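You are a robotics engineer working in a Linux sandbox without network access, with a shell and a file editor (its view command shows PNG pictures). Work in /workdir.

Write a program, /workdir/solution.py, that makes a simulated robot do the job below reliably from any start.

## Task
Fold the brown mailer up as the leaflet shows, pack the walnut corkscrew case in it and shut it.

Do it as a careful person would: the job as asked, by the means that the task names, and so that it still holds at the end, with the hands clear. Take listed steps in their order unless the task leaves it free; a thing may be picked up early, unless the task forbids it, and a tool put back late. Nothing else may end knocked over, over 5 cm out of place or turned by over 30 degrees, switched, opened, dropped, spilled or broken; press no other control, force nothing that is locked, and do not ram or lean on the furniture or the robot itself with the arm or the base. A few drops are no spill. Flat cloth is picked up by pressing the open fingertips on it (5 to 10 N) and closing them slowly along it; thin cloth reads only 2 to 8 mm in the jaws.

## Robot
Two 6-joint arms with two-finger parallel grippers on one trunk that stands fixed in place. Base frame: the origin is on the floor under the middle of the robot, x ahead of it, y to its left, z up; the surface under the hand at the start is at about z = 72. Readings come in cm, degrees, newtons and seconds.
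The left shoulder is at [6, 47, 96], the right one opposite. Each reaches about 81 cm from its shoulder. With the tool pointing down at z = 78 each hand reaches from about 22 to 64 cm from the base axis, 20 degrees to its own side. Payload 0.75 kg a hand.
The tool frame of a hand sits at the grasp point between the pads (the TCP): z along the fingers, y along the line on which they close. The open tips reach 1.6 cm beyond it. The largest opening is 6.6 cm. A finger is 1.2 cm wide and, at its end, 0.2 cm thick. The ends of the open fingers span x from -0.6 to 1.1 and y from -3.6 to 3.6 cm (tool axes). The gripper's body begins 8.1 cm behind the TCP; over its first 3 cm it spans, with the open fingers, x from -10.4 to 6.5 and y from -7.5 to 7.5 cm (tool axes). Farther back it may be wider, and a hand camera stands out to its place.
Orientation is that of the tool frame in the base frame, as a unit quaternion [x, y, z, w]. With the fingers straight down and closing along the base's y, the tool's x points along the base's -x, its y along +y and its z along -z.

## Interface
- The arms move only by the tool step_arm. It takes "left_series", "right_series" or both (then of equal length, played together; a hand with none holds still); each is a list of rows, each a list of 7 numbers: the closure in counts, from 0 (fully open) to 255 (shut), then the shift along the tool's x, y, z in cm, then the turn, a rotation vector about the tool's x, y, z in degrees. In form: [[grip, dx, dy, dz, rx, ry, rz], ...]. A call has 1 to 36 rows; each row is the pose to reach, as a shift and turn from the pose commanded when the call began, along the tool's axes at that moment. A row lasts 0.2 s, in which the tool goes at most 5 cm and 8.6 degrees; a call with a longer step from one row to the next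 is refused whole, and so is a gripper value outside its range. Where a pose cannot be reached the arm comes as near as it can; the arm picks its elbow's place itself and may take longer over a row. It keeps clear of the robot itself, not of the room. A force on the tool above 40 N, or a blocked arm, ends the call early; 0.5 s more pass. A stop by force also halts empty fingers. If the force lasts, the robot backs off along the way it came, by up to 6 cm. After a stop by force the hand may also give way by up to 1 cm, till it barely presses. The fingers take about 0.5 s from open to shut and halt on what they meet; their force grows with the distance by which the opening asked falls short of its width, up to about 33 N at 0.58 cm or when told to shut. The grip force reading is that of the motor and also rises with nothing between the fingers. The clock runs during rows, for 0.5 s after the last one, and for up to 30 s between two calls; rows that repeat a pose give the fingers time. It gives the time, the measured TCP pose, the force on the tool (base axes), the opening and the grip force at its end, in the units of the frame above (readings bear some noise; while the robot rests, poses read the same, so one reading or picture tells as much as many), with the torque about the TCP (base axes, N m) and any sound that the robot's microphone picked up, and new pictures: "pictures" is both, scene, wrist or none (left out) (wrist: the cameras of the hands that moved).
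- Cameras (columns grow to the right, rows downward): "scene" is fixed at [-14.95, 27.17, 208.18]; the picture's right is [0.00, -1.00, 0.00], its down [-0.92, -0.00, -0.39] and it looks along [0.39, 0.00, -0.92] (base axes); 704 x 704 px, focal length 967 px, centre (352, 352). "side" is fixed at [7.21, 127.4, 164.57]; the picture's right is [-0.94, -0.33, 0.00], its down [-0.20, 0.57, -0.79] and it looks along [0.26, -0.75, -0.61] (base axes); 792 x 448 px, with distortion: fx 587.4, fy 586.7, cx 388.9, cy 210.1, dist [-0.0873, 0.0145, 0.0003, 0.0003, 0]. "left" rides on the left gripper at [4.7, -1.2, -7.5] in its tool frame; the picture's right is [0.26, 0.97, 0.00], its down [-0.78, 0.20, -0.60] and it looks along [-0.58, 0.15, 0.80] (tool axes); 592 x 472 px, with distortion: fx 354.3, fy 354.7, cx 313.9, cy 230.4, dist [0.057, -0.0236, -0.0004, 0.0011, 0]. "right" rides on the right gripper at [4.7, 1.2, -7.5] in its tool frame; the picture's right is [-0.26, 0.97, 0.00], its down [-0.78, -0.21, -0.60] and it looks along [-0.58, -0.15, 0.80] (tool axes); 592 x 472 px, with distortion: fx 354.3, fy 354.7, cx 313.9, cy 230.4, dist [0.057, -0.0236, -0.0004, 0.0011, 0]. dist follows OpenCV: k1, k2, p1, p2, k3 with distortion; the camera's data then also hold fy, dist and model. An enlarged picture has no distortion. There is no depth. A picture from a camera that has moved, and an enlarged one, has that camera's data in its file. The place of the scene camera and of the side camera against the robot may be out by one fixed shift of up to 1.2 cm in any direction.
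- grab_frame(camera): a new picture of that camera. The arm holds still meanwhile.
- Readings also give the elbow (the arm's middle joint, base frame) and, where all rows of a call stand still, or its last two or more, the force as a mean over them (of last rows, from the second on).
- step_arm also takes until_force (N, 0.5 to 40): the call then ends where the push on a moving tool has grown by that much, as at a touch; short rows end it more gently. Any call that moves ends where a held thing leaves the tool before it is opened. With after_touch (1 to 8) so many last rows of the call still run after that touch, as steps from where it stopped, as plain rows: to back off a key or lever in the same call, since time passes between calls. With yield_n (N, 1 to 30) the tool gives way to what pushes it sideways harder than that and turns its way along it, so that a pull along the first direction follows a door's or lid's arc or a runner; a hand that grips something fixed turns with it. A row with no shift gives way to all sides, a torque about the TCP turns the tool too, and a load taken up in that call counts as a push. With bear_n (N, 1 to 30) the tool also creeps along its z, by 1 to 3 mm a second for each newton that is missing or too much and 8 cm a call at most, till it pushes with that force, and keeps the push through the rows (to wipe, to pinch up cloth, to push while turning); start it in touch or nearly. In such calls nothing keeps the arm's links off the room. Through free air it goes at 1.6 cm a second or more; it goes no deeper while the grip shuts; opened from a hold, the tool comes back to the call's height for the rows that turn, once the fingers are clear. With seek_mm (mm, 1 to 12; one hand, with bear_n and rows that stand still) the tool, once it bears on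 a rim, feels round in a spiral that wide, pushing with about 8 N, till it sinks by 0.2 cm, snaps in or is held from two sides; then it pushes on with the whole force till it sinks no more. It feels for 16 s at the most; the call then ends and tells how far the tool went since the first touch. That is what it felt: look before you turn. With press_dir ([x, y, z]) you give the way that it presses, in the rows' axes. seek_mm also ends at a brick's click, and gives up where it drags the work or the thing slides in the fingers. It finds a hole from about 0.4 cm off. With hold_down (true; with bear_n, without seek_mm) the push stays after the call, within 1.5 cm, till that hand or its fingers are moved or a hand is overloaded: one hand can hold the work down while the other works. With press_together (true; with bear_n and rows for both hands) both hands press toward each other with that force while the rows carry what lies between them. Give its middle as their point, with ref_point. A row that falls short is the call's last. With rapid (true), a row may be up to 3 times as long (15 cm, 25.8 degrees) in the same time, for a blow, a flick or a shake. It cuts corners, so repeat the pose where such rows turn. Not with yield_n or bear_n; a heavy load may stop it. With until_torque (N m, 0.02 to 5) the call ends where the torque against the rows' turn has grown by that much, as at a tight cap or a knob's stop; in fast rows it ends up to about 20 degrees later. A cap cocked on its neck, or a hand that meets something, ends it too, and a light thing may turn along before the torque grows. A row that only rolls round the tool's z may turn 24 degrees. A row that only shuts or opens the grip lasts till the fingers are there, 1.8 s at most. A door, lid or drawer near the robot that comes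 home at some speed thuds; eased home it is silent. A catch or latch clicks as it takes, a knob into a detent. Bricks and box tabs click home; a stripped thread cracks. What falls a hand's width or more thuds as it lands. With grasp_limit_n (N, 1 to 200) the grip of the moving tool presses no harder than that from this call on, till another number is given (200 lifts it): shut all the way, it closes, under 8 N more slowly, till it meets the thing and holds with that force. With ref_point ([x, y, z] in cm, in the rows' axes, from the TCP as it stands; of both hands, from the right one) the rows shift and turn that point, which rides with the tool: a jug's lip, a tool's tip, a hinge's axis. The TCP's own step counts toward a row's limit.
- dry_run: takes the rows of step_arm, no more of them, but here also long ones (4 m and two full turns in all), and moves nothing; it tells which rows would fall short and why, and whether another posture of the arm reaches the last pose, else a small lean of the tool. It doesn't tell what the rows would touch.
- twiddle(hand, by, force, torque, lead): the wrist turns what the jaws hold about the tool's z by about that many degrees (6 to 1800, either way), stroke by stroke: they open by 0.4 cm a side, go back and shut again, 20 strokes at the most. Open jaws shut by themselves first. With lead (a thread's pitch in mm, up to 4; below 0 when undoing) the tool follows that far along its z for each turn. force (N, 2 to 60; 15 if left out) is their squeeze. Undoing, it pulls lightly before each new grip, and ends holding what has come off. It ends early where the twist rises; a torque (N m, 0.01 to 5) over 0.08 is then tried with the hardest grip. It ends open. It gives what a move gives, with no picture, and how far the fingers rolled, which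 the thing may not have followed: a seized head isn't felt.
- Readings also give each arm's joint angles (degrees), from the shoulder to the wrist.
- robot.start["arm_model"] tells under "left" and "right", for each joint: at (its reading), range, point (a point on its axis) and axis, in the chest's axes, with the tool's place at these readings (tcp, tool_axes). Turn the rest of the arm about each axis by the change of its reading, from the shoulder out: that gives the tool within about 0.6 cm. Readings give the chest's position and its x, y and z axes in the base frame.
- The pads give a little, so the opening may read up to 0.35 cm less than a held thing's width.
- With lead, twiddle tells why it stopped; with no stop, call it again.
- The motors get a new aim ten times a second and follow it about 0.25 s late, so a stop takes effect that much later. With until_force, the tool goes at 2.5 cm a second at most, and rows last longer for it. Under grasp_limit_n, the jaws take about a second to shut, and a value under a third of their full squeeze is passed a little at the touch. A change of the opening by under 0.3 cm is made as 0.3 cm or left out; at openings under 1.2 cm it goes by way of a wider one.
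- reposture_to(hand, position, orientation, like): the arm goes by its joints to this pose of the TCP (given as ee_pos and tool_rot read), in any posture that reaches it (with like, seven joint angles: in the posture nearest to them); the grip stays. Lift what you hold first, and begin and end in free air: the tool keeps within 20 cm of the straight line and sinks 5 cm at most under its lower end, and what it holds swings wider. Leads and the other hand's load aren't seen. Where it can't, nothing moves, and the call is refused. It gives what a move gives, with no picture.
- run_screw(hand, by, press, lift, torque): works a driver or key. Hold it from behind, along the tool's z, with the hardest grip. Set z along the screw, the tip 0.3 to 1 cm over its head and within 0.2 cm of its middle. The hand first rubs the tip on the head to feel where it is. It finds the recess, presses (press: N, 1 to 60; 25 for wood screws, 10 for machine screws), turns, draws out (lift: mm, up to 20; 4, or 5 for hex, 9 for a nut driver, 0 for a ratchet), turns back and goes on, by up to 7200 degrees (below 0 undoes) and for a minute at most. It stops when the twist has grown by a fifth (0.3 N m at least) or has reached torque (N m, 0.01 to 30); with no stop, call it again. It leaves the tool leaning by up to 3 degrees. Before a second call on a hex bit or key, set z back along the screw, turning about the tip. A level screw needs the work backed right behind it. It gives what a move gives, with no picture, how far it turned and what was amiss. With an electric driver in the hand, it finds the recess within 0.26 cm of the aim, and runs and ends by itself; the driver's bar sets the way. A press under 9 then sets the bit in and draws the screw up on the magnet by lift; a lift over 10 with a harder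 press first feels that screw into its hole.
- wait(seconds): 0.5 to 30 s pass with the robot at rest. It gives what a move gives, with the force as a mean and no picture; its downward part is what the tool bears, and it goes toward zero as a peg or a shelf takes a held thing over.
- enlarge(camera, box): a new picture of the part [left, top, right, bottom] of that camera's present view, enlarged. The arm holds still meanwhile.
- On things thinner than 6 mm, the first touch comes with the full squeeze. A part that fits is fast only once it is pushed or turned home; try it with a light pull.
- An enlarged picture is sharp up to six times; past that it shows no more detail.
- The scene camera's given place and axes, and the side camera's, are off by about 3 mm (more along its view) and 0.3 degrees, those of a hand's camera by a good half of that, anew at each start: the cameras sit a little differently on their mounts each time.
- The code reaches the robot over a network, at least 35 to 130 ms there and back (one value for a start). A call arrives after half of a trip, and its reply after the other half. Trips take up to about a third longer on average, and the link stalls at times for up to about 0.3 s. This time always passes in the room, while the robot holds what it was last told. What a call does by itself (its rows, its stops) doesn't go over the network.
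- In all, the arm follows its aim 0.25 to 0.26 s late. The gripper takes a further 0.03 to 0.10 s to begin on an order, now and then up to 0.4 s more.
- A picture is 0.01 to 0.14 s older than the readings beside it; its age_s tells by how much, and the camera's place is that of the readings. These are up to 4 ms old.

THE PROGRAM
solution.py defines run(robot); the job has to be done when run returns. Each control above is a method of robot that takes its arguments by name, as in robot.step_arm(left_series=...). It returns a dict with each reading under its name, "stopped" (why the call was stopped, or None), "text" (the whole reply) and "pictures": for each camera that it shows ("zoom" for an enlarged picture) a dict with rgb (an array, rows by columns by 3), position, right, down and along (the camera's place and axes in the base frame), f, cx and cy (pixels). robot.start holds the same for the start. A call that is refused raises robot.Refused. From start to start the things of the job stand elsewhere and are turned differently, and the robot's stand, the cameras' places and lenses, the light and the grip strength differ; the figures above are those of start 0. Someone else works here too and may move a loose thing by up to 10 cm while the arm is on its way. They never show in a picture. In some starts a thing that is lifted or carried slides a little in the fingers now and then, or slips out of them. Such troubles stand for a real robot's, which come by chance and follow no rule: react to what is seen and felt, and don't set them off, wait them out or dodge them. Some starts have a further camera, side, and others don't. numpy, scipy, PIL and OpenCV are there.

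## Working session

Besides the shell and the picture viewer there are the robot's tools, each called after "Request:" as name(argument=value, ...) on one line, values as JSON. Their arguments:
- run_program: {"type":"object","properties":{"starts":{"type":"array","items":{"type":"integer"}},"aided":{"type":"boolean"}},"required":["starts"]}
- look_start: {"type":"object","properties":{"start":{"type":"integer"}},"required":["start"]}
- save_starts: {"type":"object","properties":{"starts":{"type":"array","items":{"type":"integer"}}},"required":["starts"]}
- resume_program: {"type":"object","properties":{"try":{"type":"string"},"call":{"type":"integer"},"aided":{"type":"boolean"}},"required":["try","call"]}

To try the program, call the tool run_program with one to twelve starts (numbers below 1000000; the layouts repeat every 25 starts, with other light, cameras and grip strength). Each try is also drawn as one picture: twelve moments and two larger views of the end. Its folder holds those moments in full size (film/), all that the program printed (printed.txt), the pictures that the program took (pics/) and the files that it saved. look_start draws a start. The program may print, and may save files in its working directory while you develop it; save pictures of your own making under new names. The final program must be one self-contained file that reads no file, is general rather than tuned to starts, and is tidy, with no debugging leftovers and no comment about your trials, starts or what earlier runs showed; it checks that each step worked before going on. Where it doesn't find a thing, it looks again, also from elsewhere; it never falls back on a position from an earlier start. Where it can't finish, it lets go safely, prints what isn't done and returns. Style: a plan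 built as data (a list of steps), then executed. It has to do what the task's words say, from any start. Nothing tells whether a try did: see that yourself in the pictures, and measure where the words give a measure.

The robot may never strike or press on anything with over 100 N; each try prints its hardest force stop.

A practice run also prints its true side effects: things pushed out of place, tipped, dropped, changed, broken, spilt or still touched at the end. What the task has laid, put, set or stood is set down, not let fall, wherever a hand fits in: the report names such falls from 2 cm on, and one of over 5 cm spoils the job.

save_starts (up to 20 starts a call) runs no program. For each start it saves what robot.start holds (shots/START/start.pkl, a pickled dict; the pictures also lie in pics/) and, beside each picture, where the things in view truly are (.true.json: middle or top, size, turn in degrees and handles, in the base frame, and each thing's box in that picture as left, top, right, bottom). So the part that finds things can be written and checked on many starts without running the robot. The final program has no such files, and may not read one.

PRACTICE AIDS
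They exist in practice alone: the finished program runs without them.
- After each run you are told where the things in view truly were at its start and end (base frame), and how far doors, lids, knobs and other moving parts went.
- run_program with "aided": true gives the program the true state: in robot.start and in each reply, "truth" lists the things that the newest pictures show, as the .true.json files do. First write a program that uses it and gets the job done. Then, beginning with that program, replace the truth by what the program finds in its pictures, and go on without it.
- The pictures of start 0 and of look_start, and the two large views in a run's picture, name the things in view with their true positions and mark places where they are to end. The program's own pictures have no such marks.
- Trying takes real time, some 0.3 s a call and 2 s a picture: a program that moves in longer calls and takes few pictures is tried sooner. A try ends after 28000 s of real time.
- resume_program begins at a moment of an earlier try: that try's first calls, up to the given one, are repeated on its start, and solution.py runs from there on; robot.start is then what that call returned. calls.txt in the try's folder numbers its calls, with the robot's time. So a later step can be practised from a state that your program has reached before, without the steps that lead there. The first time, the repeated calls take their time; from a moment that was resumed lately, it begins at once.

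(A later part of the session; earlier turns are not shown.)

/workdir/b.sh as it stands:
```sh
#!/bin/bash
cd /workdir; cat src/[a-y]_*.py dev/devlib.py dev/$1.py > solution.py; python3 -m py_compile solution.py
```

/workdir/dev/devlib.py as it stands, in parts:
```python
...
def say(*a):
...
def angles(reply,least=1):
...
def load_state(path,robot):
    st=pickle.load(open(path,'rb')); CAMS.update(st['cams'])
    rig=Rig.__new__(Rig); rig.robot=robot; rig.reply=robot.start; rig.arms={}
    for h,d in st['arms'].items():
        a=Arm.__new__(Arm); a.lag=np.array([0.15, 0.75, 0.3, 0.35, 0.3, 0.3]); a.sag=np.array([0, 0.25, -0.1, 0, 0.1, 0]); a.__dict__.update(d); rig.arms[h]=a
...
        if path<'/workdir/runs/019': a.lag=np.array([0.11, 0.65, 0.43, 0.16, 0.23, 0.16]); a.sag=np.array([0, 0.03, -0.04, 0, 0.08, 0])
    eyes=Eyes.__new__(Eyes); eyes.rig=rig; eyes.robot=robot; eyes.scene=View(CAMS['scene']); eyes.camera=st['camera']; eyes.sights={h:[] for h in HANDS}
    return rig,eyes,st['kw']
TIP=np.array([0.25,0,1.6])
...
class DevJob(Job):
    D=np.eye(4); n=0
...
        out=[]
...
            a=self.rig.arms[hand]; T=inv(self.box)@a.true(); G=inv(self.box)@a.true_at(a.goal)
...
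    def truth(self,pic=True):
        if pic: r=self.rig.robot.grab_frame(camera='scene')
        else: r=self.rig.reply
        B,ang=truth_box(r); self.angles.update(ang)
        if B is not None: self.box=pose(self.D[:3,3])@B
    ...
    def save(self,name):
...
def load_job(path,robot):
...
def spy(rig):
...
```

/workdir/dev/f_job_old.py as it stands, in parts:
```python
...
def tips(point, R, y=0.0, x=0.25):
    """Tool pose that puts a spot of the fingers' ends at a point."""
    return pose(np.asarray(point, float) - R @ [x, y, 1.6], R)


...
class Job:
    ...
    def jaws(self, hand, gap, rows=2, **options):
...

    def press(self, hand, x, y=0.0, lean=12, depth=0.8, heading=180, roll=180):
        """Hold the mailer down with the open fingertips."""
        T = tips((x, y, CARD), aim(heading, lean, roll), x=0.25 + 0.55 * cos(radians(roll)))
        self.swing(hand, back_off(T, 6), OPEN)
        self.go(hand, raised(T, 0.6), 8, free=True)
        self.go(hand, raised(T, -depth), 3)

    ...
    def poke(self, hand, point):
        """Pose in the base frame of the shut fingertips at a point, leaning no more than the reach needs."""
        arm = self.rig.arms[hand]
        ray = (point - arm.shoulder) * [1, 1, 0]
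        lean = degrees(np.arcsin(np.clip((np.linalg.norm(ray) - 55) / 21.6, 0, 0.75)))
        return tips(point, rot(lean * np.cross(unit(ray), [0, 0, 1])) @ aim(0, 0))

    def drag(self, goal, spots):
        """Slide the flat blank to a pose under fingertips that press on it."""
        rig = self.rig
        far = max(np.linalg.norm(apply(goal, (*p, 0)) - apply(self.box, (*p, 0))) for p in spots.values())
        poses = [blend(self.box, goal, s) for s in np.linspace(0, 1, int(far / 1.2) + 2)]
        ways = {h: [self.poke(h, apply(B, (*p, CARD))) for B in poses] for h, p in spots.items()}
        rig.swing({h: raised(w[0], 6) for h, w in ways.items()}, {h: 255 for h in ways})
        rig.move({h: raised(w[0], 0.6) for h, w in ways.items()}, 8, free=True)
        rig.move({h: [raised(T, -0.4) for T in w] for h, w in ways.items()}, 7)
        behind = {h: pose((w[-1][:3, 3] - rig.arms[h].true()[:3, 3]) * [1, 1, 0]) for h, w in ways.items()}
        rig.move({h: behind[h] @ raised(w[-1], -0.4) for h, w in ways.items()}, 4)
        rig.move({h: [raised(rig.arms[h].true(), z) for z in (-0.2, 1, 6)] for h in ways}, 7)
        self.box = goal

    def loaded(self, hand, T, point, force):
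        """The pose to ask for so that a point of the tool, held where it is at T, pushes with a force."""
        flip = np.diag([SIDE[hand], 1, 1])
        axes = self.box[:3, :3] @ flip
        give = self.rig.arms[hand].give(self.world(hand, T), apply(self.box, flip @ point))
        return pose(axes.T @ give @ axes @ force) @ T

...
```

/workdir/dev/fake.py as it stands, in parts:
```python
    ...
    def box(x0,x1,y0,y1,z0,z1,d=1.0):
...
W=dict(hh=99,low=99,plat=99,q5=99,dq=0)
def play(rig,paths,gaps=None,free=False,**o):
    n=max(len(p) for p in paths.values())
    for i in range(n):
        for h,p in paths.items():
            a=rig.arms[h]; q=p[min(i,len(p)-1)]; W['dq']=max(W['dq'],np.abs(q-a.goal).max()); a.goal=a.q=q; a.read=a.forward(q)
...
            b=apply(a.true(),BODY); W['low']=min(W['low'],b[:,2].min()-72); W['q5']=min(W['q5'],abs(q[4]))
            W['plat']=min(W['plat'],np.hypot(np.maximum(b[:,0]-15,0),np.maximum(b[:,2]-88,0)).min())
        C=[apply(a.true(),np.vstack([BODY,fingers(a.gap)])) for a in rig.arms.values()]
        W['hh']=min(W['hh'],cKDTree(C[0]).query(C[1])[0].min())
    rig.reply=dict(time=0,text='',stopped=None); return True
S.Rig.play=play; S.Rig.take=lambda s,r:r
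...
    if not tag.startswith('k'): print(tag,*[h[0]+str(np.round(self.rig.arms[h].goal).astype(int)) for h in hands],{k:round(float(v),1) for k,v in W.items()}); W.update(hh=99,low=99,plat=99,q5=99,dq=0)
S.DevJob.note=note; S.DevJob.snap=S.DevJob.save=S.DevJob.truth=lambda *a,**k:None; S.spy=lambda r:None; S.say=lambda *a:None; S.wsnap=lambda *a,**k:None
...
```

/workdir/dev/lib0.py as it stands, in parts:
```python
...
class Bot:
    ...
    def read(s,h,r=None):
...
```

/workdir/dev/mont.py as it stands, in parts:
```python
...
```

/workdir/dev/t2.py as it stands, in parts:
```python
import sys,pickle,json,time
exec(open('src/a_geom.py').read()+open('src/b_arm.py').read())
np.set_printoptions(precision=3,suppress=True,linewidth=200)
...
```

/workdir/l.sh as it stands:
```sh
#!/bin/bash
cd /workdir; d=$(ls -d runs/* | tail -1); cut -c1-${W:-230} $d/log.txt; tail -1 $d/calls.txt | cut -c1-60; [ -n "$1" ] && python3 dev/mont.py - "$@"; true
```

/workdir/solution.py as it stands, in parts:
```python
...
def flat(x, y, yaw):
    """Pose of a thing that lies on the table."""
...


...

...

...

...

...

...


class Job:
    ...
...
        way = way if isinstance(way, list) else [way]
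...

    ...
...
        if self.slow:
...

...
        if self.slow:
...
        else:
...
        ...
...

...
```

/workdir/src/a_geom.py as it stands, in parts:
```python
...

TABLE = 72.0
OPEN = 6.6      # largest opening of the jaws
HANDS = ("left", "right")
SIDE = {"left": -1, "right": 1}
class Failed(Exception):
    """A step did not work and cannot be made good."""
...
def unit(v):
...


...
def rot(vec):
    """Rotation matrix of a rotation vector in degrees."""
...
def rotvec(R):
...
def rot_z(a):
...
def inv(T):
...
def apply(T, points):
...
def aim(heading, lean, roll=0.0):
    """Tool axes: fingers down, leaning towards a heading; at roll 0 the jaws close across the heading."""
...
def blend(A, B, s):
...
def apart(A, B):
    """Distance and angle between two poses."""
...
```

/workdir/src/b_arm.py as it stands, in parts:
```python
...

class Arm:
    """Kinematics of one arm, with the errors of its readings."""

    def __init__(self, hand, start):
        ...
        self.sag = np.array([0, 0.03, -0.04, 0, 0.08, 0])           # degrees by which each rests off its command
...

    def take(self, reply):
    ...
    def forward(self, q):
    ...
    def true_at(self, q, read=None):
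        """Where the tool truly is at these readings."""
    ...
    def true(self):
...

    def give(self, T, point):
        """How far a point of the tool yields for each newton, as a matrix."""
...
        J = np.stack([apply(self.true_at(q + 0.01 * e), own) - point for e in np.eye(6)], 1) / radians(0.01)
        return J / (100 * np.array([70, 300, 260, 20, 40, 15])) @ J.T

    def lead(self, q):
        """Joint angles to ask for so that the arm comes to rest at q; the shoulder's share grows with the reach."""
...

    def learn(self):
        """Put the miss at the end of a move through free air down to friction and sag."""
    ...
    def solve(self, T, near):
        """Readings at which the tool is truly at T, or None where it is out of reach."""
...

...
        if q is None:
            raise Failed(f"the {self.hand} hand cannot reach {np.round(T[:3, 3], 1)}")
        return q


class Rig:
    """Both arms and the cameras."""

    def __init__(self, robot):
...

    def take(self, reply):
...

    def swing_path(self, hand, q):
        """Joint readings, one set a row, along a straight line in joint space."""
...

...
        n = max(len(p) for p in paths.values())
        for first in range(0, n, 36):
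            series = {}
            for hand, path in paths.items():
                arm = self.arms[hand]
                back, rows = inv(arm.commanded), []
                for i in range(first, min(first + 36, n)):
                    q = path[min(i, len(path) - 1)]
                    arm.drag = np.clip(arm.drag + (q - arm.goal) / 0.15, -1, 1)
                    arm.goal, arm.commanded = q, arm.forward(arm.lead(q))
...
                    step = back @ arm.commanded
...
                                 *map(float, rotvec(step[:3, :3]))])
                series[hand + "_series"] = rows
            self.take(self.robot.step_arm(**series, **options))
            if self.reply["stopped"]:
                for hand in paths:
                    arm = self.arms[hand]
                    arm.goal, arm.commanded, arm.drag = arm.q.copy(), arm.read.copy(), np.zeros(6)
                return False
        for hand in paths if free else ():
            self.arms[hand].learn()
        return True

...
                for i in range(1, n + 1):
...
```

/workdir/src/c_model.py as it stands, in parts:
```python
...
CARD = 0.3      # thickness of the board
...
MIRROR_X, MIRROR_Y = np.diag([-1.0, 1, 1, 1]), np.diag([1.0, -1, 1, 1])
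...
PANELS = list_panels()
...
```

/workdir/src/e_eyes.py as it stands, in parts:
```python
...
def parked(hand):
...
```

View /workdir/v/a.png

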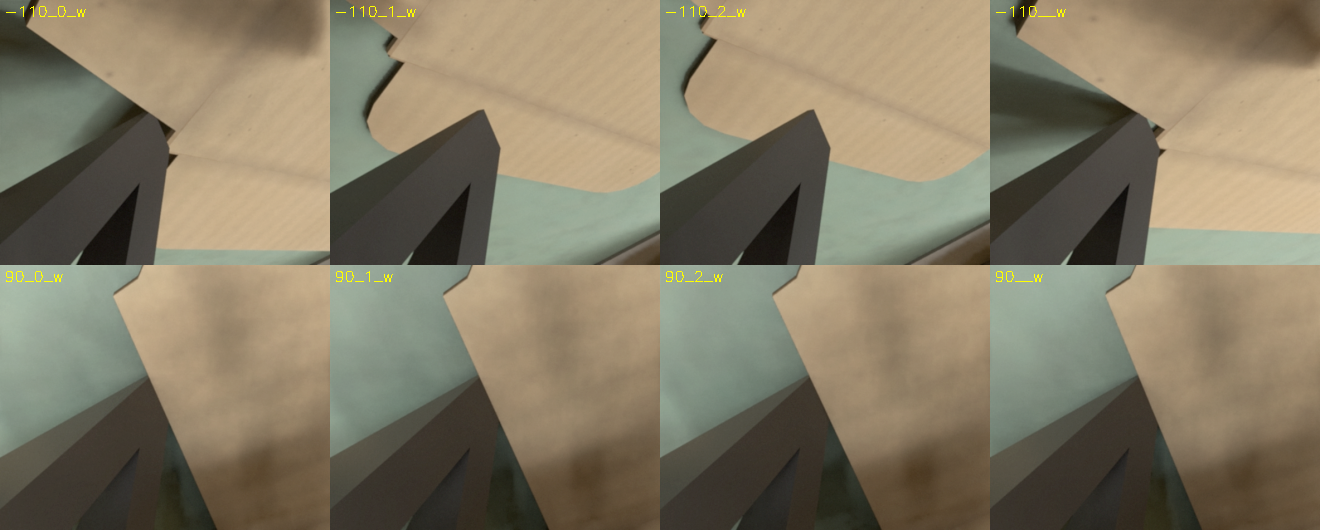

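```bash
cd /workdir && python3 - <<'EOF'
import re
s=open('src/b_arm.py').read()
a=s.index('    def joint_path'); b=s.index('    def swing_path')
s=s[:a]+s[b:]
a=s.index('    def play(')
s=s[:a]+'''    def play(self, paths, gaps=None, free=False, **options):
        """Play joint paths together, leading each joint by its friction; gaps gives the jaws' opening row by row."""
        n = max(len(p) for p in paths.values())
        for first in range(0, n, 36):
            series = {}
            for hand, path in paths.items():
                arm = self.arms[hand]
                back, rows = inv(arm.commanded), []
                for i in range(first, min(first + 36, n)):
                    q = path[min(i, len(path) - 1)]
                    arm.drag = np.clip(arm.drag + (q - arm.goal) / 0.15, -1, 1)
                    arm.goal, arm.commanded = q, arm.forward(arm.lead(q))
                    if gaps is not None:
                        arm.opening = float(np.clip(np.broadcast_to(gaps, n)[i], 0, OPEN))
                    step = back @ arm.commanded
                    rows.append([round(255 * (1 - arm.opening / OPEN)), *map(float, step[:3, 3]),
                                 *map(float, rotvec(step[:3, :3]))])
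                series[hand + "_series"] = rows
            self.take(self.robot.step_arm(**series, **options))
            if self.reply["stopped"]:
                for hand in paths:
                    arm = self.arms[hand]
                    arm.goal, arm.commanded, arm.drag = arm.q.copy(), arm.read.copy(), np.zeros(6)
                return False
        for hand in paths if free else ():
            self.arms[hand].learn()
        return True

    def move(self, ways, speed=12.0, gaps=None, spin=32.0, **options):
        """Move the hands together along straight lines through true poses; gaps: one opening, or one for each pose."""
        ways = {h: [self.arms[h].true_at(self.arms[h].goal)] + (w if isinstance(w, list) else [w]) for h, w in ways.items()}
        paths, openings = {h: [self.arms[h].goal] for h in ways}, []
        stages = np.r_[self.arms[min(ways)].opening, gaps] if np.ndim(gaps) else None
        for k in range(1, len(ways[min(ways)])):
            far, turn = np.max([apart(w[k - 1], w[k]) for w in ways.values()], 0)
            shut = 0 if stages is None else abs(stages[k] - stages[k - 1])
            n = max(1, int(np.ceil(max(far / speed, turn / spin, shut / speed) / 0.2 - 0.05)))
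            for hand, way in ways.items():
                for i in range(1, n + 1):
                    paths[hand].append(self.arms[hand].reach(blend(way[k - 1], way[k], i / n), paths[hand][-1]))
            if stages is not None:
                openings += list(np.linspace(stages[k - 1], stages[k], n + 1)[1:])
        return self.play({h: p[1:] for h, p in paths.items()}, gaps if stages is None else openings, **options)

    def swing(self, goals, gap=None):
        """Move the hands through free air to true poses."""
        upright = np.array([0, 0, 0, 0, 45, 0])
        return self.play({h: self.swing_path(h, self.arms[h].reach(T, upright)) for h, T in goals.items()}, gap, free=True)

    def rest(self, hands, rows=1, gap=None, **options):
        return self.play({h: [self.arms[h].goal] * rows for h in hands}, gap, **options)


'''
s=s.replace("        self.grip = 0\n","        self.opening = OPEN             # the opening last asked for\n")
s=s.replace('''        q = self.solve(T, self.goal)
        if q is None:
            raise Failed(f"the {self.hand} hand cannot reach {np.round(T[:3, 3], 1)}")
        own''','''        q, own = self.reach(T, self.goal), apply(inv(T), point)
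        #own''').replace("        #own = apply(inv(T), point)\n","")
s=s.replace('''

class Rig:''','''
    def reach(self, T, near):
        q = self.solve(T, near)
        if q is None:
            raise Failed(f"the {self.hand} hand cannot reach {np.round(T[:3, 3], 1)}")
        return q


class Rig:''')
open('src/b_arm.py','w').write(s)
s=open('src/a_geom.py').read()
s=s.replace('TABLE = 72.0\n','TABLE = 72.0\nOPEN = 6.6      # largest opening of the jaws\n')
open('src/a_geom.py','w').write(s)
s=open('dev/devlib.py').read()
s=s.replace("a.__dict__.update(d); rig.arms[h]=a","a.__dict__.update(d); rig.arms[h]=a\n        if 'opening' not in d: a.opening=6.6*(1-d['grip']/255)")
open('dev/devlib.py','w').write(s)
s=open('dev/fake.py').read()
s=s.replace("def play(rig,paths,grips=None","def play(rig,paths,gaps=None").replace("if grips and h in grips: r=np.atleast_1d(grips[h]); a.grip=np.interp((i+1)/n,np.linspace(0,1,len(r)),r); a.gap=6.6*(1-a.grip/255)","if gaps is not None: a.gap=a.opening=float(np.clip(np.broadcast_to(gaps,n)[i],0,6.6))")
open('dev/fake.py','w').write(s)
EOF
cp src/f_job.py dev/f_job_old.py
cat > src/f_job.py <<'EOF'
# ---------------------------------------------------------------- folding
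# Poses are written for the right hand in the mailer's frame; the left hand takes their mirror images.

LEFT, RIGHT, BOTH = ("left",), ("right",), HANDS
SPRING = 25.0   # degrees by which a crease springs back


def tips(point, R, y=0.0, x=0.25):
    """Tool pose that puts a spot of the fingers' ends at a point."""
    return pose(np.asarray(point, float) - R @ [x, y, 1.6], R)


def back_off(T, by):
    return T @ pose((0, 0, -by))


def raised(T, by):
    return pose((0, 0, by)) @ T


def turn_about(T, point, vec):
    R = rot(vec)
    return pose(np.asarray(point) - R @ point, R) @ T


def other(hand):
    return HANDS[hand == "left"]


class Lever:
    """One fingertip pins the board inside a crease, and the other finger works the flap's edge."""

    def __init__(self, crease, heading, length, inside, roll):
        self.heading, self.length, self.inside, self.roll = heading, length, inside, roll
        self.pin = np.r_[crease, CARD] + inside * rot_z(heading)[:, 0]

    def edge(self, angle):
        """How far the flap's edge lies outside and above the pin."""
        return np.array([self.inside + self.length * cos(radians(angle)), self.length * sin(radians(angle)) - CARD / 2])

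    def pose(self, tilt, gap):
        return tips(self.pin, aim(self.heading, -tilt, self.roll), np.sign(self.roll) * (gap / 2 + 0.2))

    def holding(self, angle, depth):
        """Tilt and opening that keep the edge so deep in the jaws."""
        out, up = self.edge(angle)
        span = hypot(out, up)
        return degrees(atan2(up, out) - np.arcsin(depth / span)), (span ** 2 - depth ** 2) ** 0.5 - 0.2

    def touching(self, angle, tilt):
        """Opening at which the outer finger meets the edge."""
        return self.edge(angle) @ [cos(radians(tilt)), sin(radians(tilt))] - 0.2 + CARD / 2 * sin(radians(angle - tilt))


class Job:
    slow = False
    def __init__(self, rig, eyes):
        self.rig, self.eyes = rig, eyes
        self.box = None
        self.angles = {name: 0.0 for name in PANELS}

    def world(self, hand, T):
        return self.box @ (T if hand == "right" else MIRROR_X @ T @ MIRROR_Y)

    def here(self, hand):
        T = inv(self.box) @ self.rig.arms[hand].true()
        return T if hand == "right" else MIRROR_X @ T @ MIRROR_Y

    def loaded(self, hand, T, point, force):
        """The pose to ask for so that a point of the tool, held where it is at T, pushes with a force."""
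        flip = np.diag([SIDE[hand], 1, 1])
        axes = self.box[:3, :3] @ flip
        give = self.rig.arms[hand].give(self.world(hand, T), apply(self.box, flip @ point))
        return pose(axes.T @ give @ axes @ force) @ T

    def go(self, hands, way, speed=12.0, gaps=None, force=None, **options):
        """Move through poses; force: what the fingertips are to push with, one for all poses or one for each."""
        way = way if isinstance(way, list) else [way]
        forces = np.broadcast_to(0.0 if force is None else force, (len(way), 3))
        ways = {h: [self.world(h, self.loaded(h, T, apply(T, (0, 0, 1.6)), F) if F.any() else T)
                    for T, F in zip(way, forces)] for h in hands}
        return self.rig.move(ways, speed, gaps, **options)

    def swing(self, hands, T, gap=None):
        return self.rig.swing({h: self.world(h, T) for h in hands}, gap)

    def park(self, hands):
        self.rig.swing({h: parked(h) for h in hands})

    def lift_off(self, hands, by=6):
        here = {h: raised(self.rig.arms[h].true(), 0.8) for h in hands}
        self.rig.move({h: [T, back_off(T, by)] for h, T in here.items()}, 8, free=True)

    def press(self, hands, x, y=0.0, lean=12, force=20, heading=180, roll=180):
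        """Hold the mailer down with the open fingertips."""
        T = tips((x, y, CARD), aim(heading, lean, roll), x=0.25 + 0.55 * cos(radians(roll)))
        self.swing(hands, back_off(T, 7), OPEN)
        self.go(hands, raised(T, 0.6), 8, free=True)
        self.go(hands, [T, T], 3, force=[(0, 0, -3), (0, 0, -force)])

    def poke(self, hand, point):
        """Pose in the base frame of the shut fingertips at a point, leaning no more than the reach needs."""
        arm = self.rig.arms[hand]
        ray = (point - arm.shoulder) * [1, 1, 0]
        lean = degrees(np.arcsin(np.clip((np.linalg.norm(ray) - 55) / 21.6, 0, 0.75)))
        return tips(point, rot(lean * np.cross(unit(ray), [0, 0, 1])) @ aim(0, 0))

    def drag(self, goal, spots):
        """Slide the flat blank to a pose under fingertips that press on it."""
        rig = self.rig
        far = max(np.linalg.norm(apply(goal, (*p, 0)) - apply(self.box, (*p, 0))) for p in spots.values())
        poses = [blend(self.box, goal, s) for s in np.linspace(0, 1, int(far / 1.2) + 2)]
        ways = {h: [self.poke(h, apply(B, (*p, CARD))) for B in poses] for h, p in spots.items()}
        rig.swing({h: raised(w[0], 6) for h, w in ways.items()}, 0)
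        rig.move({h: raised(w[0], 0.6) for h, w in ways.items()}, 8, free=True)
        rig.move({h: [raised(T, -0.4) for T in w] for h, w in ways.items()}, 7)
        behind = {h: pose((w[-1][:3, 3] - rig.arms[h].true()[:3, 3]) * [1, 1, 0]) for h, w in ways.items()}
        rig.move({h: behind[h] @ raised(w[-1], -0.4) for h, w in ways.items()}, 4)
        rig.move({h: [raised(rig.arms[h].true(), z) for z in (-0.2, 1, 6)] for h in ways}, 7)
        self.box = goal

    def pry(self, hands, lever, to, squeeze, down):
        """Catch a flat flap's edge and tilt the hand about the pin."""
        tilt, gap = lever.holding(0, CARD / 2)
        T = lever.pose(tilt - 1, OPEN)
        self.swing(hands, raised(T, 7), OPEN)
        self.go(hands, raised(T, 0.5), 8, free=True)
        self.go(hands, T, 3, force=(0, 0, -4))
        self.note("down", hands)
        self.go(hands, [lever.pose(tilt - 1, gap)] * 4, 3, 0, force=(0, 0, -5), grasp_limit_n=squeeze / 2)
        self.note("caught", hands)
        self.go(hands, [lever.pose(tilt, gap)] * 2, 3, force=(0, 0, -down), grasp_limit_n=squeeze)
        self.note("pressed", hands)
        way = [lever.pose(*lever.holding(a, CARD / 2)) for a in np.linspace(0, to, int(to / 5) + 1)]
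        if self.slow:
            for k in range(2, len(way), 2):
                self.go(hands, way[k - 1:k + 1], force=(0, 0, -down)); self.note(f"k{k}", hands)
        self.go(hands, way[-1:] if self.slow else way[1:], force=(0, 0, -down))
        self.note("up", hands)
        tilt, gap = lever.holding(to - SPRING + 3, CARD / 2)
        self.go(hands, lever.pose(tilt, gap), force=(0, 0, -down))
        self.note("eased", hands)
        self.go(hands, [lever.pose(tilt, OPEN)] * 2, 4, [OPEN, OPEN], force=(0, 0, -4), grasp_limit_n=200)
        self.lift_off(hands)
        self.note("off", hands)

    def crimp(self, hands, lever, angle, to, squeeze=16, down=18):
        """Close the jaws on a half-raised flap till it lies flat against the outer finger."""
        T = lever.pose(0, OPEN)
        self.swing(hands, raised(T, 8), OPEN)
        self.go(hands, raised(T, 0.6), 8, free=True)
        self.go(hands, [T, T], 3, force=[(0, 0, -3), (0, 0, -down)])
        self.note("down", hands)
        depth, stages = lever.edge(angle)[1], []
        for a in np.linspace(angle, to, 13):
            tilt = np.interp(a, [92, to], [lever.holding(92, depth)[0], to - 90]) if a > 92 else lever.holding(a, depth)[0]
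            stages.append((tilt, lever.touching(a, tilt)))
        way, gaps = [lever.pose(*s) for s in stages], [g - 0.2 for _, g in stages]
        if self.slow:
            for k in range(0, 12, 2):
                self.go(hands, way[k:k + 2], 4, gaps[k:k + 2], force=(0, 0, -down), grasp_limit_n=squeeze); self.note(f"k{k}", hands)
        else:
            self.go(hands, way, 4, gaps, force=(0, 0, -down), grasp_limit_n=squeeze)
        self.go(hands, [way[-1]] * 3, 4, 0, force=(0, 0, -down))
        self.note("flush", hands)
        wide = lever.touching(to - SPRING - 8, to - 90)
        self.go(hands, [way[-1], lever.pose(to - 90, wide)], 3, [gaps[-1], wide], force=(0, 0, -down / 2), grasp_limit_n=200)
        self.note("opened", hands)
        T = lever.pose(0, wide + 0.5)
        self.go(hands, [raised(T, 1), raised(T, 8)], 10, wide + 0.5, free=True)
        self.note("off", hands)

    def note(self, tag, hands):
        pass


EOF
python3 - <<'EOF'
s=open('/workdir/dev/devlib.py').read()
a=s.index("    def note(self,tag"); b=s.index("    def truth(self")
s=s[:a]+'''    def note(self,tag,hands=('right',),y=0):
        out=[]
        for hand in hands:
            a=self.rig.arms[hand]; T=inv(self.box)@a.true(); G=inv(self.box)@a.true_at(a.goal)
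            f=lambda v:'('+' '.join(f'{x:.2f}' for x in v)+')'
            out.append(f"{hand[0].upper()} tip{f(apply(T,[.25,y,1.6]))} miss{f(apply(T,TIP)-apply(G,TIP))} rot({' '.join(f'{x:.1f}' for x in rotvec(T[:3,:3]@G[:3,:3].T))}) g{a.gap}")
        say(f"{self.rig.reply['time']:.0f}s",tag,*out,angles(self.rig.reply),self.rig.reply['stopped'] or '',self.rig.reply.get('sound') or '')
'''+s[b:]
open('/workdir/dev/devlib.py','w').write(s)
s=open('/workdir/dev/fake.py').read()
s=s.replace("def note(self,tag,hand='right',*a,**k):\n    print(tag,hand[0],'q',np.round(self.rig.arms[hand].goal),","def note(self,tag,hands=('right',),*a,**k):\n    if not tag.startswith('k'): print(tag,*[h[0]+str(np.round(self.rig.arms[h].goal).astype(int)) for h in hands],")
open('/workdir/dev/fake.py','w').write(s)
EOF
cat > dev/e10.py <<'EOF'
def run(robot):
    j=load_job('017_start2/s2',robot); rig=j.rig; spy(rig); j.truth(); j.slow=True
    j.pry(LEFT,Lever((4,-5.15),90,4.8,1.55,90),62,14,18); j.truth()
    j.swing(LEFT,pose((12,3,14),aim(-90,0,-90)))
    j.pry(BOTH,Lever((10.2,5.15),-90,4.55,1.8,-90),62,10,14); j.truth()
    j.park(RIGHT)
    j.swing(LEFT,pose((6,-5,14),aim(90,0,90)))
    j.crimp(LEFT,Lever((4,-5.15),90,4.8,2.4,90),max(j.angles['front'],30),112); j.truth(); j.note('end',LEFT)
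    j.save('s3')
EOF
./b.sh e10 && python3 dev/fake.py
```

```text
down l[ 61  37 103  -7  40 150] {'hh': 32.9, 'low': 7.7, 'plat': 4.2, 'q5': 40.1, 'dq': 8.7}
caught l[ 61  37 103  -7  40 150] {'hh': 36.4, 'low': 7.6, 'plat': 4.4, 'q5': 40.1, 'dq': 0.3}
pressed l[ 61  38 105  -6  38 148] {'hh': 36.8, 'low': 6.7, 'plat': 4.1, 'q5': 38.2, 'dq': 0.6}
up l[ 42  61  67  27  91 116] {'hh': 37.0, 'low': 1.2, 'plat': 5.0, 'q5': 41.5, 'dq': 6.4}
eased l[ 47  49  84  20  70 120] {'hh': 37.5, 'low': 2.4, 'plat': 11.8, 'q5': 70.2, 'dq': 7.1}
off l[ 46  43  78  19  82 123] {'hh': 33.3, 'low': 5.1, 'plat': 11.1, 'q5': 70.3, 'dq': 2.4}
down l[ 39  44  88   1  53 122] r[ 49  60  54   5  67 136] {'hh': 7.9, 'low': 7.4, 'plat': 14.8, 'q5': 52.9, 'dq': 8.0}
caught l[ 40  44  88   1  52 122] r[ 49  60  55   5  67 136] {'hh': 8.4, 'low': 7.3, 'plat': 19.1, 'q5': 52.5, 'dq': 1.1}
pressed l[ 40  44  91   0  49 123] r[ 49  59  59   4  63 136] {'hh': 8.8, 'low': 6.3, 'plat': 18.5, 'q5': 49.4, 'dq': 1.5}
FAILED the left hand cannot reach [40.  16.5 75.1]Traceback (most recent call last):
  File "/workdir/solution.py", line 653, in go
    ways = {h: [self.world(h, self.loaded(h, T, apply(T, (0, 0, 1.6)), F) if F.any() else T)
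                              ~~~~~~~~~~~^^^^^^^^^^^^^^^^^^^^^^^^^^^^^^^^
  File "/workdir/solution.py", line 646, in loaded
    give = self.rig.arms[hand].give(self.world(hand, T), apply(self.box, flip @ point))
  File "/workdir/solution.py", line 146, in give
    q, own = self.reach(T, self.goal), apply(inv(T), point)
             ~~~~~~~~~~^^^^^^^^^^^^^^
  File "/workdir/solution.py", line 187, in reach
    raise Failed(f"the {self.hand} hand cannot reach {np.round(T[:3, 3], 1)}")
solution.Failed: the left hand cannot reach [40.  16.5 75.1]
```

```bash
cd /workdir && cat > /tmp/t.py <<'EOF'
import sys; sys.path.insert(0,'/workdir'); import os; os.chdir('/tmp')
from solution import *
class F: start={}
j=load_job('017_start2/s2',F())
print(j.rig.arms['left'].range)
for cx,cy in((34.7,6.3),(32,6),(36,3)):
  j.box=flat(cx,cy,-90)
  for roll in(-90,):
    L=Lever((10.2,5.15),-90,4.55,1.8,roll)
    for h in HANDS:
        a=j.rig.arms[h]; q=np.array([0,0,0,0,45,0]); a.range=a.range*0+[-400,400]
        for t in range(0,66,12):
            ti,g=L.holding(t,.15); q=a.solve(j.world(h,L.pose(ti,g)),q); print(cx,h,t,round(ti),np.round(q))
EOF
python3 /tmp/t.py
```

```text
[[-175.  175.]
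 [-104.   70.]
 [   2.  178.]
 [-175.  175.]
 [-105.  126.]
 [-175.  175.]]
34.7 left 0 -3 [ 40.  43.  88.   0.  52. 121.]
34.7 left 12 6 [ 42.  40.  96.  -8.  43. 129.]
34.7 left 24 15 [ 45.  37. 102. -21.  34. 144.]
34.7 left 36 23 [ 49.  35. 108. -42.  29. 166.]
34.7 left 48 32 [  52.   34.  113.  -69.   29. -165.]
34.7 left 60 41 [  56.   35.  117.  -90.   35. -141.]
34.7 right 0 -3 [ 50.  59.  56.   4.  66. 139.]
34.7 right 12 6 [ 52.  54.  65.  -3.  56. 145.]
34.7 right 24 15 [ 55.  50.  73. -14.  49. 155.]
34.7 right 36 23 [ 59.  48.  79. -27.  43. 168.]
34.7 right 48 32 [  62.   47.   84.  -43.   41. -175.]
34.7 right 60 41 [  65.   47.   88.  -59.   43. -158.]
32 left 0 -3 [ 42.  41.  94.   1.  49. 123.]
32 left 12 6 [ 45.  37. 101.  -9.  40. 133.]
32 left 24 15 [ 48.  35. 107. -23.  33. 149.]
32 left 36 23 [ 52.  33. 112. -45.  29. 172.]
32 left 48 32 [  56.   33.  117.  -70.   30. -160.]
32 left 60 41 [  60.   34.  120.  -89.   37. -138.]
32 right 0 -3 [ 52.  54.  65.   5.  61. 141.]
32 right 12 6 [ 55.  50.  72.  -4.  53. 148.]
32 right 24 15 [ 58.  47.  79. -15.  46. 159.]
32 right 36 23 [ 61.  45.  84. -29.  42. 173.]
32 right 48 32 [  65.   45.   89.  -45.   41. -171.]
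32 right 60 41 [  68.   46.   92.  -60.   43. -154.]
36 left 0 -3 [ 42.  48.  78.   0.  58. 123.]
36 left 12 6 [ 44.  44.  86.  -8.  48. 131.]
36 left 24 15 [ 47.  41.  93. -19.  39. 143.]
36 left 36 23 [ 50.  39. 100. -37.  33. 162.]
36 left 48 32 [  54.   38.  105.  -60.   32. -174.]
36 left 60 41 [  58.   39.  109.  -81.   36. -150.]
36 right 0 -3 [ 46.  55.  63.   4.  62. 135.]
36 right 12 6 [ 49.  50.  72.  -3.  53. 142.]
36 right 24 15 [ 52.  47.  80. -14.  45. 153.]
36 right 36 23 [ 55.  45.  86. -29.  39. 168.]
36 right 48 32 [  59.   44.   91.  -46.   37. -174.]
36 right 60 41 [  62.   44.   95.  -64.   39. -155.]
```

```bash
cd /workdir && cat > dev/e10.py <<'EOF'
def run(robot):
    j=load_job('017_start2/s2',robot); rig=j.rig; spy(rig); j.truth(); j.slow=True
    j.pry(LEFT,Lever((4,-5.15),90,4.8,1.55,90),62,14,18); j.truth()
    j.park(LEFT)
    j.pry(RIGHT,Lever((10.0,5.15),-90,4.55,1.8,90),62,14,18); j.truth()
    j.park(RIGHT)
    j.crimp(LEFT,Lever((4,-5.15),90,4.8,2.4,90),max(j.angles['front'],30),112); j.truth(); j.note('end',LEFT)
    j.save('s3')
EOF
./b.sh e10 && python3 dev/fake.py
```

```text
down l[ 61  37 103  -7  40 150] {'hh': 32.9, 'low': 7.7, 'plat': 4.2, 'q5': 40.1, 'dq': 8.7}
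caught l[ 61  37 103  -7  40 150] {'hh': 36.4, 'low': 7.6, 'plat': 4.4, 'q5': 40.1, 'dq': 0.3}
pressed l[ 61  38 105  -6  38 148] {'hh': 36.8, 'low': 6.7, 'plat': 4.1, 'q5': 38.2, 'dq': 0.6}
up l[ 42  61  67  27  91 116] {'hh': 37.0, 'low': 1.2, 'plat': 5.0, 'q5': 41.5, 'dq': 6.4}
eased l[ 47  49  84  20  70 120] {'hh': 37.5, 'low': 2.4, 'plat': 11.8, 'q5': 70.2, 'dq': 7.1}
off l[ 46  43  78  19  82 123] {'hh': 33.3, 'low': 5.1, 'plat': 11.1, 'q5': 70.3, 'dq': 2.4}
down r[ 49  62  51   5  69 -44] {'hh': 23.8, 'low': 7.4, 'plat': 15.0, 'q5': 68.8, 'dq': 6.9}
caught r[ 49  61  52   5  68 -44] {'hh': 29.7, 'low': 7.3, 'plat': 19.8, 'q5': 68.0, 'dq': 1.2}
pressed r[ 49  60  58   4  63 -44] {'hh': 30.0, 'low': 5.7, 'plat': 19.1, 'q5': 62.7, 'dq': 1.5}
up r[ 66  50  91 -68  40  31] {'hh': 29.5, 'low': 1.1, 'plat': 6.5, 'q5': 36.4, 'dq': 8.4}
eased r[ 60  49  85 -36  37  -3] {'hh': 29.5, 'low': 2.2, 'plat': 8.1, 'q5': 36.3, 'dq': 12.2}
off r[ 62  39  85 -29  46 -10] {'hh': 24.6, 'low': 4.5, 'plat': 11.5, 'q5': 37.4, 'dq': 2.2}
down l[ 59  38 103  -2  41 143] {'hh': 24.8, 'low': 7.0, 'plat': 5.4, 'q5': 40.8, 'dq': 8.9}
flush l[ 47  49  84  16  66 121] {'hh': 37.0, 'low': 2.5, 'plat': 5.5, 'q5': 40.9, 'dq': 6.2}
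opened l[ 49  47  85  17  66 123] {'hh': 36.5, 'low': 5.4, 'plat': 11.4, 'q5': 66.1, 'dq': 0.5}
off l[ 58  28  98  -2  56 142] {'hh': 32.5, 'low': 7.5, 'plat': 6.7, 'q5': 46.2, 'dq': 6.7}
end l[ 58  28  98  -2  56 142] {'hh': 99.0, 'low': 99.0, 'plat': 99.0, 'q5': 99.0, 'dq': 0.0}
```

```bash
cd /workdir && python3 - <<'EOF'
s=open('src/b_arm.py').read()
a=s.index('    def give('); b=s.index('    def lead(')
s=s[:a]+'''    def loaded(self, T, force):
        """The pose to ask for so that the fingertips, held at T, push with a force."""
        q = self.reach(T, self.goal)
        tip = apply(T, (0, 0, 1.6))
        levers = np.array([apply(self.true_at(q + 0.01 * e), (0, 0, 1.6)) - tip for e in np.eye(6)]) / radians(0.01)
        return self.true_at(q + np.degrees(levers @ force / STIFFNESS))

'''+s[b:]
s=s.replace('class Arm:','STIFFNESS = 100 * np.array([70, 300, 260, 20, 40, 15])      # of the joints, in N cm for each radian\n\n\nclass Arm:')
open('src/b_arm.py','w').write(s)
s=open('src/f_job.py').read()
a=s.index('    def loaded('); b=s.index('    def go(')
s=s[:a]+s[b:]
s=s.replace('''        ways = {h: [self.world(h, self.loaded(h, T, apply(T, (0, 0, 1.6)), F) if F.any() else T)
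                    for T, F in zip(way, forces)] for h in hands}
''','''        ways = {h: [self.rig.arms[h].loaded(self.world(h, T), self.box[:3, :3] @ (F * [SIDE[h], 1, 1]))
                    for T, F in zip(way, forces)] for h in hands}
        self.aimed = way[-1]
''')
open('src/f_job.py','w').write(s)
s=open('dev/devlib.py').read()
s=s.replace("G=inv(self.box)@a.true_at(a.goal)\n","G=inv(self.box)@(self.world(hand,self.aimed) if hasattr(self,'aimed') and tag!='off' else a.true_at(a.goal))\n")
open('dev/devlib.py','w').write(s)
EOF
./b.sh e10 && python3 dev/fake.py | tail -3
```

```text
opened l[ 49  47  85  15  67 124] {'hh': 36.2, 'low': 5.5, 'plat': 11.3, 'q5': 66.6, 'dq': 0.5}
off l[ 58  28  98  -2  56 142] {'hh': 32.5, 'low': 7.5, 'plat': 6.7, 'q5': 46.2, 'dq': 6.4}
end l[ 58  28  98  -2  56 142] {'hh': 99.0, 'low': 99.0, 'plat': 99.0, 'q5': 99.0, 'dq': 0.0}
```

Request:
resume_program(try="017_start2", call=49, aided=true)

```text
start 2: the program ran to its end; ended at 153 s after 49 calls; force stops 1, the hardest at 40 N; side effects: none; picture: runs/021_start2/film.png
truly, at the start (base frame, cm): brown mailer middle [29.2, 1.5, 72.1], turned -78.0 degrees; walnut corkscrew case middle [58.2, -10.7, 73.4], turned 57.0 degrees; brown mailer inside top [29.6, 1.6, 72.3], turned -78.0 degrees; brown mailer right inner wall middle [32.7, -14.8, 72.1], turned to 0.0 degrees (shut 90.0, open 0.0); brown mailer right wall top middle [32.1, -12.2, 72.1], turned to 0.0 degrees (shut 90.0, open 0.0); brown mailer left lid wing middle [42.0, 13.9, 72.1], turned to 0.0 degrees (shut 90.0, open 0.0); brown mailer left back ear middle [34.2, 13.5, 72.1], turned to 0.0 degrees (shut 90.0, open 0.0); brown mailer right outer wall middle [31.6, -9.5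, 72.1], turned to -0.0 degrees (shut 90.0, open 0.0); brown mailer right back ear middle [38.7, -7.4, 72.1], turned to 0.0 degrees (shut 90.0, open 0.0); brown mailer lid middle [43.8, 4.6, 72.1], turned to -0.0 degrees (shut 90.0, open 0.0); brown mailer back wall middle [36.6, 3.1, 72.1], turned to -0.0 degrees (shut 90.0, open 0.0); brown mailer tuck flap middle [50.7, 6.1, 72.1], turned to 0.0 degrees (shut 90.0, open 0.0); brown mailer left outer wall middle [26.9, 12.5, 72.1], turned to -0.0 degrees (shut 90.0, open 0.0); brown mailer right front ear middle [24.2, -10.5, 72.1], turned to -0.0 degrees (shut 90.0, open 0.0); brown mailer right lid wing middle [45.9, -4.5, 72.1], turned to 0.0 degrees (shut 90.0, open 0.0); brown mailer left wall top middle [26.3, 15.2, 72.1], turned to -0.0 degrees (shut 90.0, open 0.0)
truly, at the end (base frame, cm): brown mailer middle [36.0, 5.3, 72.2], turned -94.0 degrees; walnut corkscrew case middle [58.2, -10.7, 73.4], turned 57.0 degrees; brown mailer inside top [36.4, 5.2, 72.3], turned -94.0 degrees; brown mailer front wall middle [28.6, 5.8, 72.8], turned to 15.7 degrees (shut 90.0, open 0.0); brown mailer left front ear middle [29.5, 16.5, 72.8], turned to 0.1 degrees (shut 90.0, open 0.0); brown mailer left outer wall middle [36.8, 16.5, 72.2], turned to 0.7 degrees (shut 90.0, open 0.0); brown mailer left wall top middle [37.0, 19.2, 72.2], turned to 0.2 degrees (shut 90.0, open 0.0); brown mailer left inner wall middle [37.2, 21.8, 72.3], turned to -0.1 degrees (shut 90.0, open 0.0); brown mailer right front ear middle [27.9, -4.9, 72.8], turned to 0.0 degrees (shut 90.0, open 0.0); brown mailer back wall middle [43.6, 4.7, 72.2], turned to -0.1 degrees (shut 90.0, open 0.0); brown mailer left back ear middle [44.2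, 15.4, 72.2], turned to 0.6 degrees (shut 90.0, open 0.0); brown mailer right outer wall middle [35.2, -6.0, 72.2], turned to 0.2 degrees (shut 90.0, open 0.0); brown mailer right wall top middle [35.0, -8.7, 72.2], turned to 0.1 degrees (shut 90.0, open 0.0); brown mailer right back ear middle [42.6, -6.0, 72.2], turned to 0.3 degrees (shut 90.0, open 0.0); brown mailer lid middle [50.9, 4.2, 72.2], turned to 0.1 degrees (shut 90.0, open 0.0); brown mailer right inner wall middle [34.8, -11.3, 72.2], turned to -0.0 degrees (shut 90.0, open 0.0)
truly, parts that move: brown mailer right inner wall turns from 90 (shut) to 0 (open) degrees: 0 at the start, 0 to 0 on the way, -0 at the end; brown mailer right wall top turns from 90 (shut) to 0 (open) degrees: 0 at the start, 0 to 0.5 on the way, 0.1 at the end; brown mailer left lid wing turns from 90 (shut) to 0 (open) degrees: 0 at the start, 0 to 0.2 on the way, 0.2 at the end; brown mailer left back ear turns from 90 (shut) to 0 (open) degrees: 0 at the start, 0 to 0.6 on the way, 0.6 at the end; brown mailer right outer wall turns from 90 (shut) to 0 (open) degrees: -0 at the start, -0 to 0.4 on the way, 0.2 at the end; brown mailer right back ear turns from 90 (shut) to 0 (open) degrees: 0 at the start, -0.6 to 0.4 on the way, 0.3 at the end; brown mailer lid turns from 90 (shut) to 0 (open) degrees: -0 at the start, -0.1 to 0.1 on the way, 0.1 at the end; brown mailer back wall turns from 90 (shut) to 0 (open) degrees: -0 at the start, -0.1 to 6.7 on the way, -0.1 at the end
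```

```bash
cd /workdir && ./l.sh
```

```text
84s down L tip(-4.05 -7.10 0.21) miss(-0.05 -0.01 0.14) rot(0.0 -0.1 -0.0) g6.6  @[34.7, 6.3, 72.2] -88.0 t0  
86s caught L tip(-3.90 -7.82 0.13) miss(0.10 -0.95 0.04) rot(-0.4 0.6 -1.9) g5.06  @[34.7, 6.3, 72.1] -88.0 t0  
87s pressed L tip(-3.84 -7.56 0.17) miss(0.16 -0.69 0.02) rot(-0.1 0.2 -1.1) g4.39  @[34.8, 6.3, 72.2] -88.0 t0  
89s k2 L tip(-3.82 -7.53 0.49) miss(0.18 -0.69 -0.10) rot(0.0 0.2 -1.2) g4.38 F=8 @[34.8, 6.3, 72.1] -88.0 t0  
90s k4 L tip(-3.80 -7.47 0.80) miss(0.20 -0.74 -0.22) rot(0.7 0.6 -1.5) g4.38 F=15 @[34.8, 6.3, 72.1] -88.0 t0  
91s k6 L tip(-3.70 -6.87 1.10) miss(0.30 -0.31 -0.33) rot(1.7 -0.1 -2.5) g4.36 F=22 @[35.2, 6.0, 72.1] -89.0 t0  
92s k8 L tip(-3.70 -6.69 1.43) miss(0.30 -0.39 -0.37) rot(2.2 0.2 -2.7) g4.35 F=29 @[35.3, 6.0, 72.1] -89.0 t0  
93s k10 L tip(-3.70 -6.48 1.71) miss(0.30 -0.49 -0.40) rot(2.8 0.5 -3.0) g4.35 F=37 @[35.3, 6.0, 72.1] -89.0 t0  
94s k12 L tip(-3.61 -5.87 1.98) miss(0.39 -0.24 -0.38) rot(3.5 -0.1 -3.3) g4.34 F=44 @[35.6, 5.9, 72.1] -89.0 t0  
95s up L tip(-3.61 -5.85 2.00) miss(0.39 -0.23 -0.37) rot(3.3 -0.1 -3.3) g4.34 F=44 @[35.6, 5.9, 72.1] -89.0 t0  
97s eased L tip(-3.59 -6.44 1.39) miss(0.41 -0.10 -0.35) rot(2.7 -0.4 -2.3) g4.18 F=27 @[35.7, 5.9, 72.1] -89.0 t0  
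101s off L tip(-4.00 -3.64 7.99) miss(0.09 0.01 -0.04) rot(0.0 -0.5 -0.2) g6.6 F=20 @[36.2, 5.6, 72.2] -90.0 t0  
111s down R tip(9.98 6.81 0.12) miss(-0.02 -0.04 0.04) rot(-0.0 -0.1 0.3) g6.56 F=20 @[36.2, 5.6, 72.2] -90.0 t0  
113s caught R tip(10.24 6.77 0.10) miss(0.24 0.16 0.01) rot(0.0 -0.2 -0.3) g4.54 F=20 @[35.8, 5.8, 72.2] -91.0 t0  
115s pressed R tip(10.23 6.84 0.07) miss(0.23 0.21 -0.07) rot(-0.1 -0.1 -0.5) g3.95 F=20 @[35.4, 5.5, 72.2] -90.0 t0  
116s k2 R tip(10.38 6.77 0.38) miss(0.38 0.18 -0.19) rot(-0.5 0.1 -1.3) g3.77 B=7 F=20 @[35.4, 5.5, 72.1] -91.0 t0  
118s k4 R tip(10.49 5.74 0.30) miss(0.49 -0.75 -0.68) rot(-1.5 -0.5 -1.0) g0.83 F=20 @[35.7, 5.4, 72.2] -90.0 t0  
119s k6 R tip(10.52 5.58 0.25) miss(0.52 -0.74 -1.11) rot(-2.3 -0.4 -1.7) g0.0 F=20 @[35.8, 5.3, 72.2] -90.0 t0  
120s k8 R tip(10.84 5.22 0.28) miss(0.84 -0.86 -1.43) rot(-2.6 -0.3 -2.2) g0.0 F=20 @[35.6, 5.1, 72.2] -91.0 t0  
121s k10 R tip(11.01 4.97 0.33) miss(1.01 -0.82 -1.68) rot(-3.2 0.4 -2.9) g0.0 F=20 @[35.6, 5.0, 72.2] -92.0 t0  
122s k12 R tip(11.01 4.81 0.31) miss(1.01 -0.64 -1.94) rot(-3.7 0.6 -2.6) g0.0 F=20 @[35.5, 5.0, 72.2] -92.0 t0  
123s up R tip(11.00 4.80 0.30) miss(1.00 -0.65 -1.95) rot(-3.5 0.3 -2.4) g0.0 F=20 @[35.5, 5.0, 72.2] -92.0 t0  
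124s eased R tip(10.88 5.01 0.25) miss(0.88 -1.11 -1.42) rot(-2.6 -1.1 -1.6) g0.0 F=20 @[35.7, 5.2, 72.2] -92.0 t0  
128s off R tip(10.50 4.00 7.90) miss(0.19 0.10 -0.14) rot(0.0 -0.2 -0.1) g6.57 F=20 @[34.8, 5.5, 72.2] -94.0 t0  
139s down L tip(-4.14 -6.39 0.24) miss(-0.14 -0.14 -0.06) rot(0.1 0.2 -0.1) g6.53 F=18 @[34.9, 5.5, 72.1] -94.0 t0  
140s k0 L tip(-4.11 -6.23 0.52) miss(-0.11 -0.13 -0.03) rot(-0.0 0.6 -0.2) g6.28 F=25 @[34.9, 5.5, 72.1] -94.0 t0  
141s k2 L tip(-4.11 -6.09 0.97) miss(-0.11 -0.22 -0.05) rot(0.3 0.8 -0.4) g6.09 F=37 @[34.9, 5.5, 72.1] -94.0 t0  
142s k4 L tip(-3.98 -5.78 1.33) miss(0.02 -0.23 -0.07) rot(1.1 0.9 -1.2) g5.76 F=48 lo=1 @[35.0, 5.3, 72.1] -94.0 t0  
   TXT stops so far: 1, the hardest at 40 N | stopped in row 2 (left hand): the force on the tool passed its limit at 40 N (the readings are from after the stop); the commanded pose is now the measured one
143s k6 L tip(-3.82 -5.89 1.47) miss(0.18 -0.74 -0.20) rot(8.9 0.6 -1.1) g5.42 F=21 lo=1 @[35.4, 5.2, 72.2] -94.0 t0 stopped in row 2 (left hand): the force on the tool passed its limit at 40 N (the readings are from after the sto
   TXT stops so far: 1, the hardest at 40 N
145s k8 L tip(-3.75 -4.90 1.65) miss(0.25 -0.19 -0.19) rot(2.6 0.7 -2.4) g4.35 F=21 lo=1 @[35.6, 5.0, 72.1] -94.0 t0  
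   TXT stops so far: 1, the hardest at 40 N
146s k10 L tip(-3.72 -4.39 0.91) miss(0.28 -0.12 -0.19) rot(1.8 0.1 -2.1) g2.56 F=21 @[35.6, 5.0, 72.1] -94.0 t0  
   TXT stops so far: 1, the hardest at 40 N
147s flush L tip(-3.92 -3.47 0.32) miss(0.08 0.45 -0.45) rot(2.3 0.1 -1.6) g0.0 F=21 @[35.4, 5.2, 72.1] -94.0 t0  
   TXT stops so far: 1, the hardest at 40 N
150s opened L tip(-3.84 -4.43 1.14) miss(0.16 0.69 -0.12) rot(1.8 -0.8 -0.6) g4.74 F=21 lo=1 @[36.4, 4.9, 72.1] -95.0 t0  
   TXT stops so far: 1, the hardest at 40 N
152s off L tip(-4.12 -5.47 8.07) miss(-0.12 0.09 -0.23) rot(0.1 0.1 0.2) g5.24 F=16 @[36.0, 5.3, 72.2] -94.0 t0  
152s end L tip(-4.24 -6.68 8.07) miss(-0.24 -1.13 -0.23) rot(0.1 0.1 0.2) g5.24 F=16 @[36.0, 5.3, 72.2] -94.0 t0  
saved s3 t 153.2
98 153.2 s wait
```

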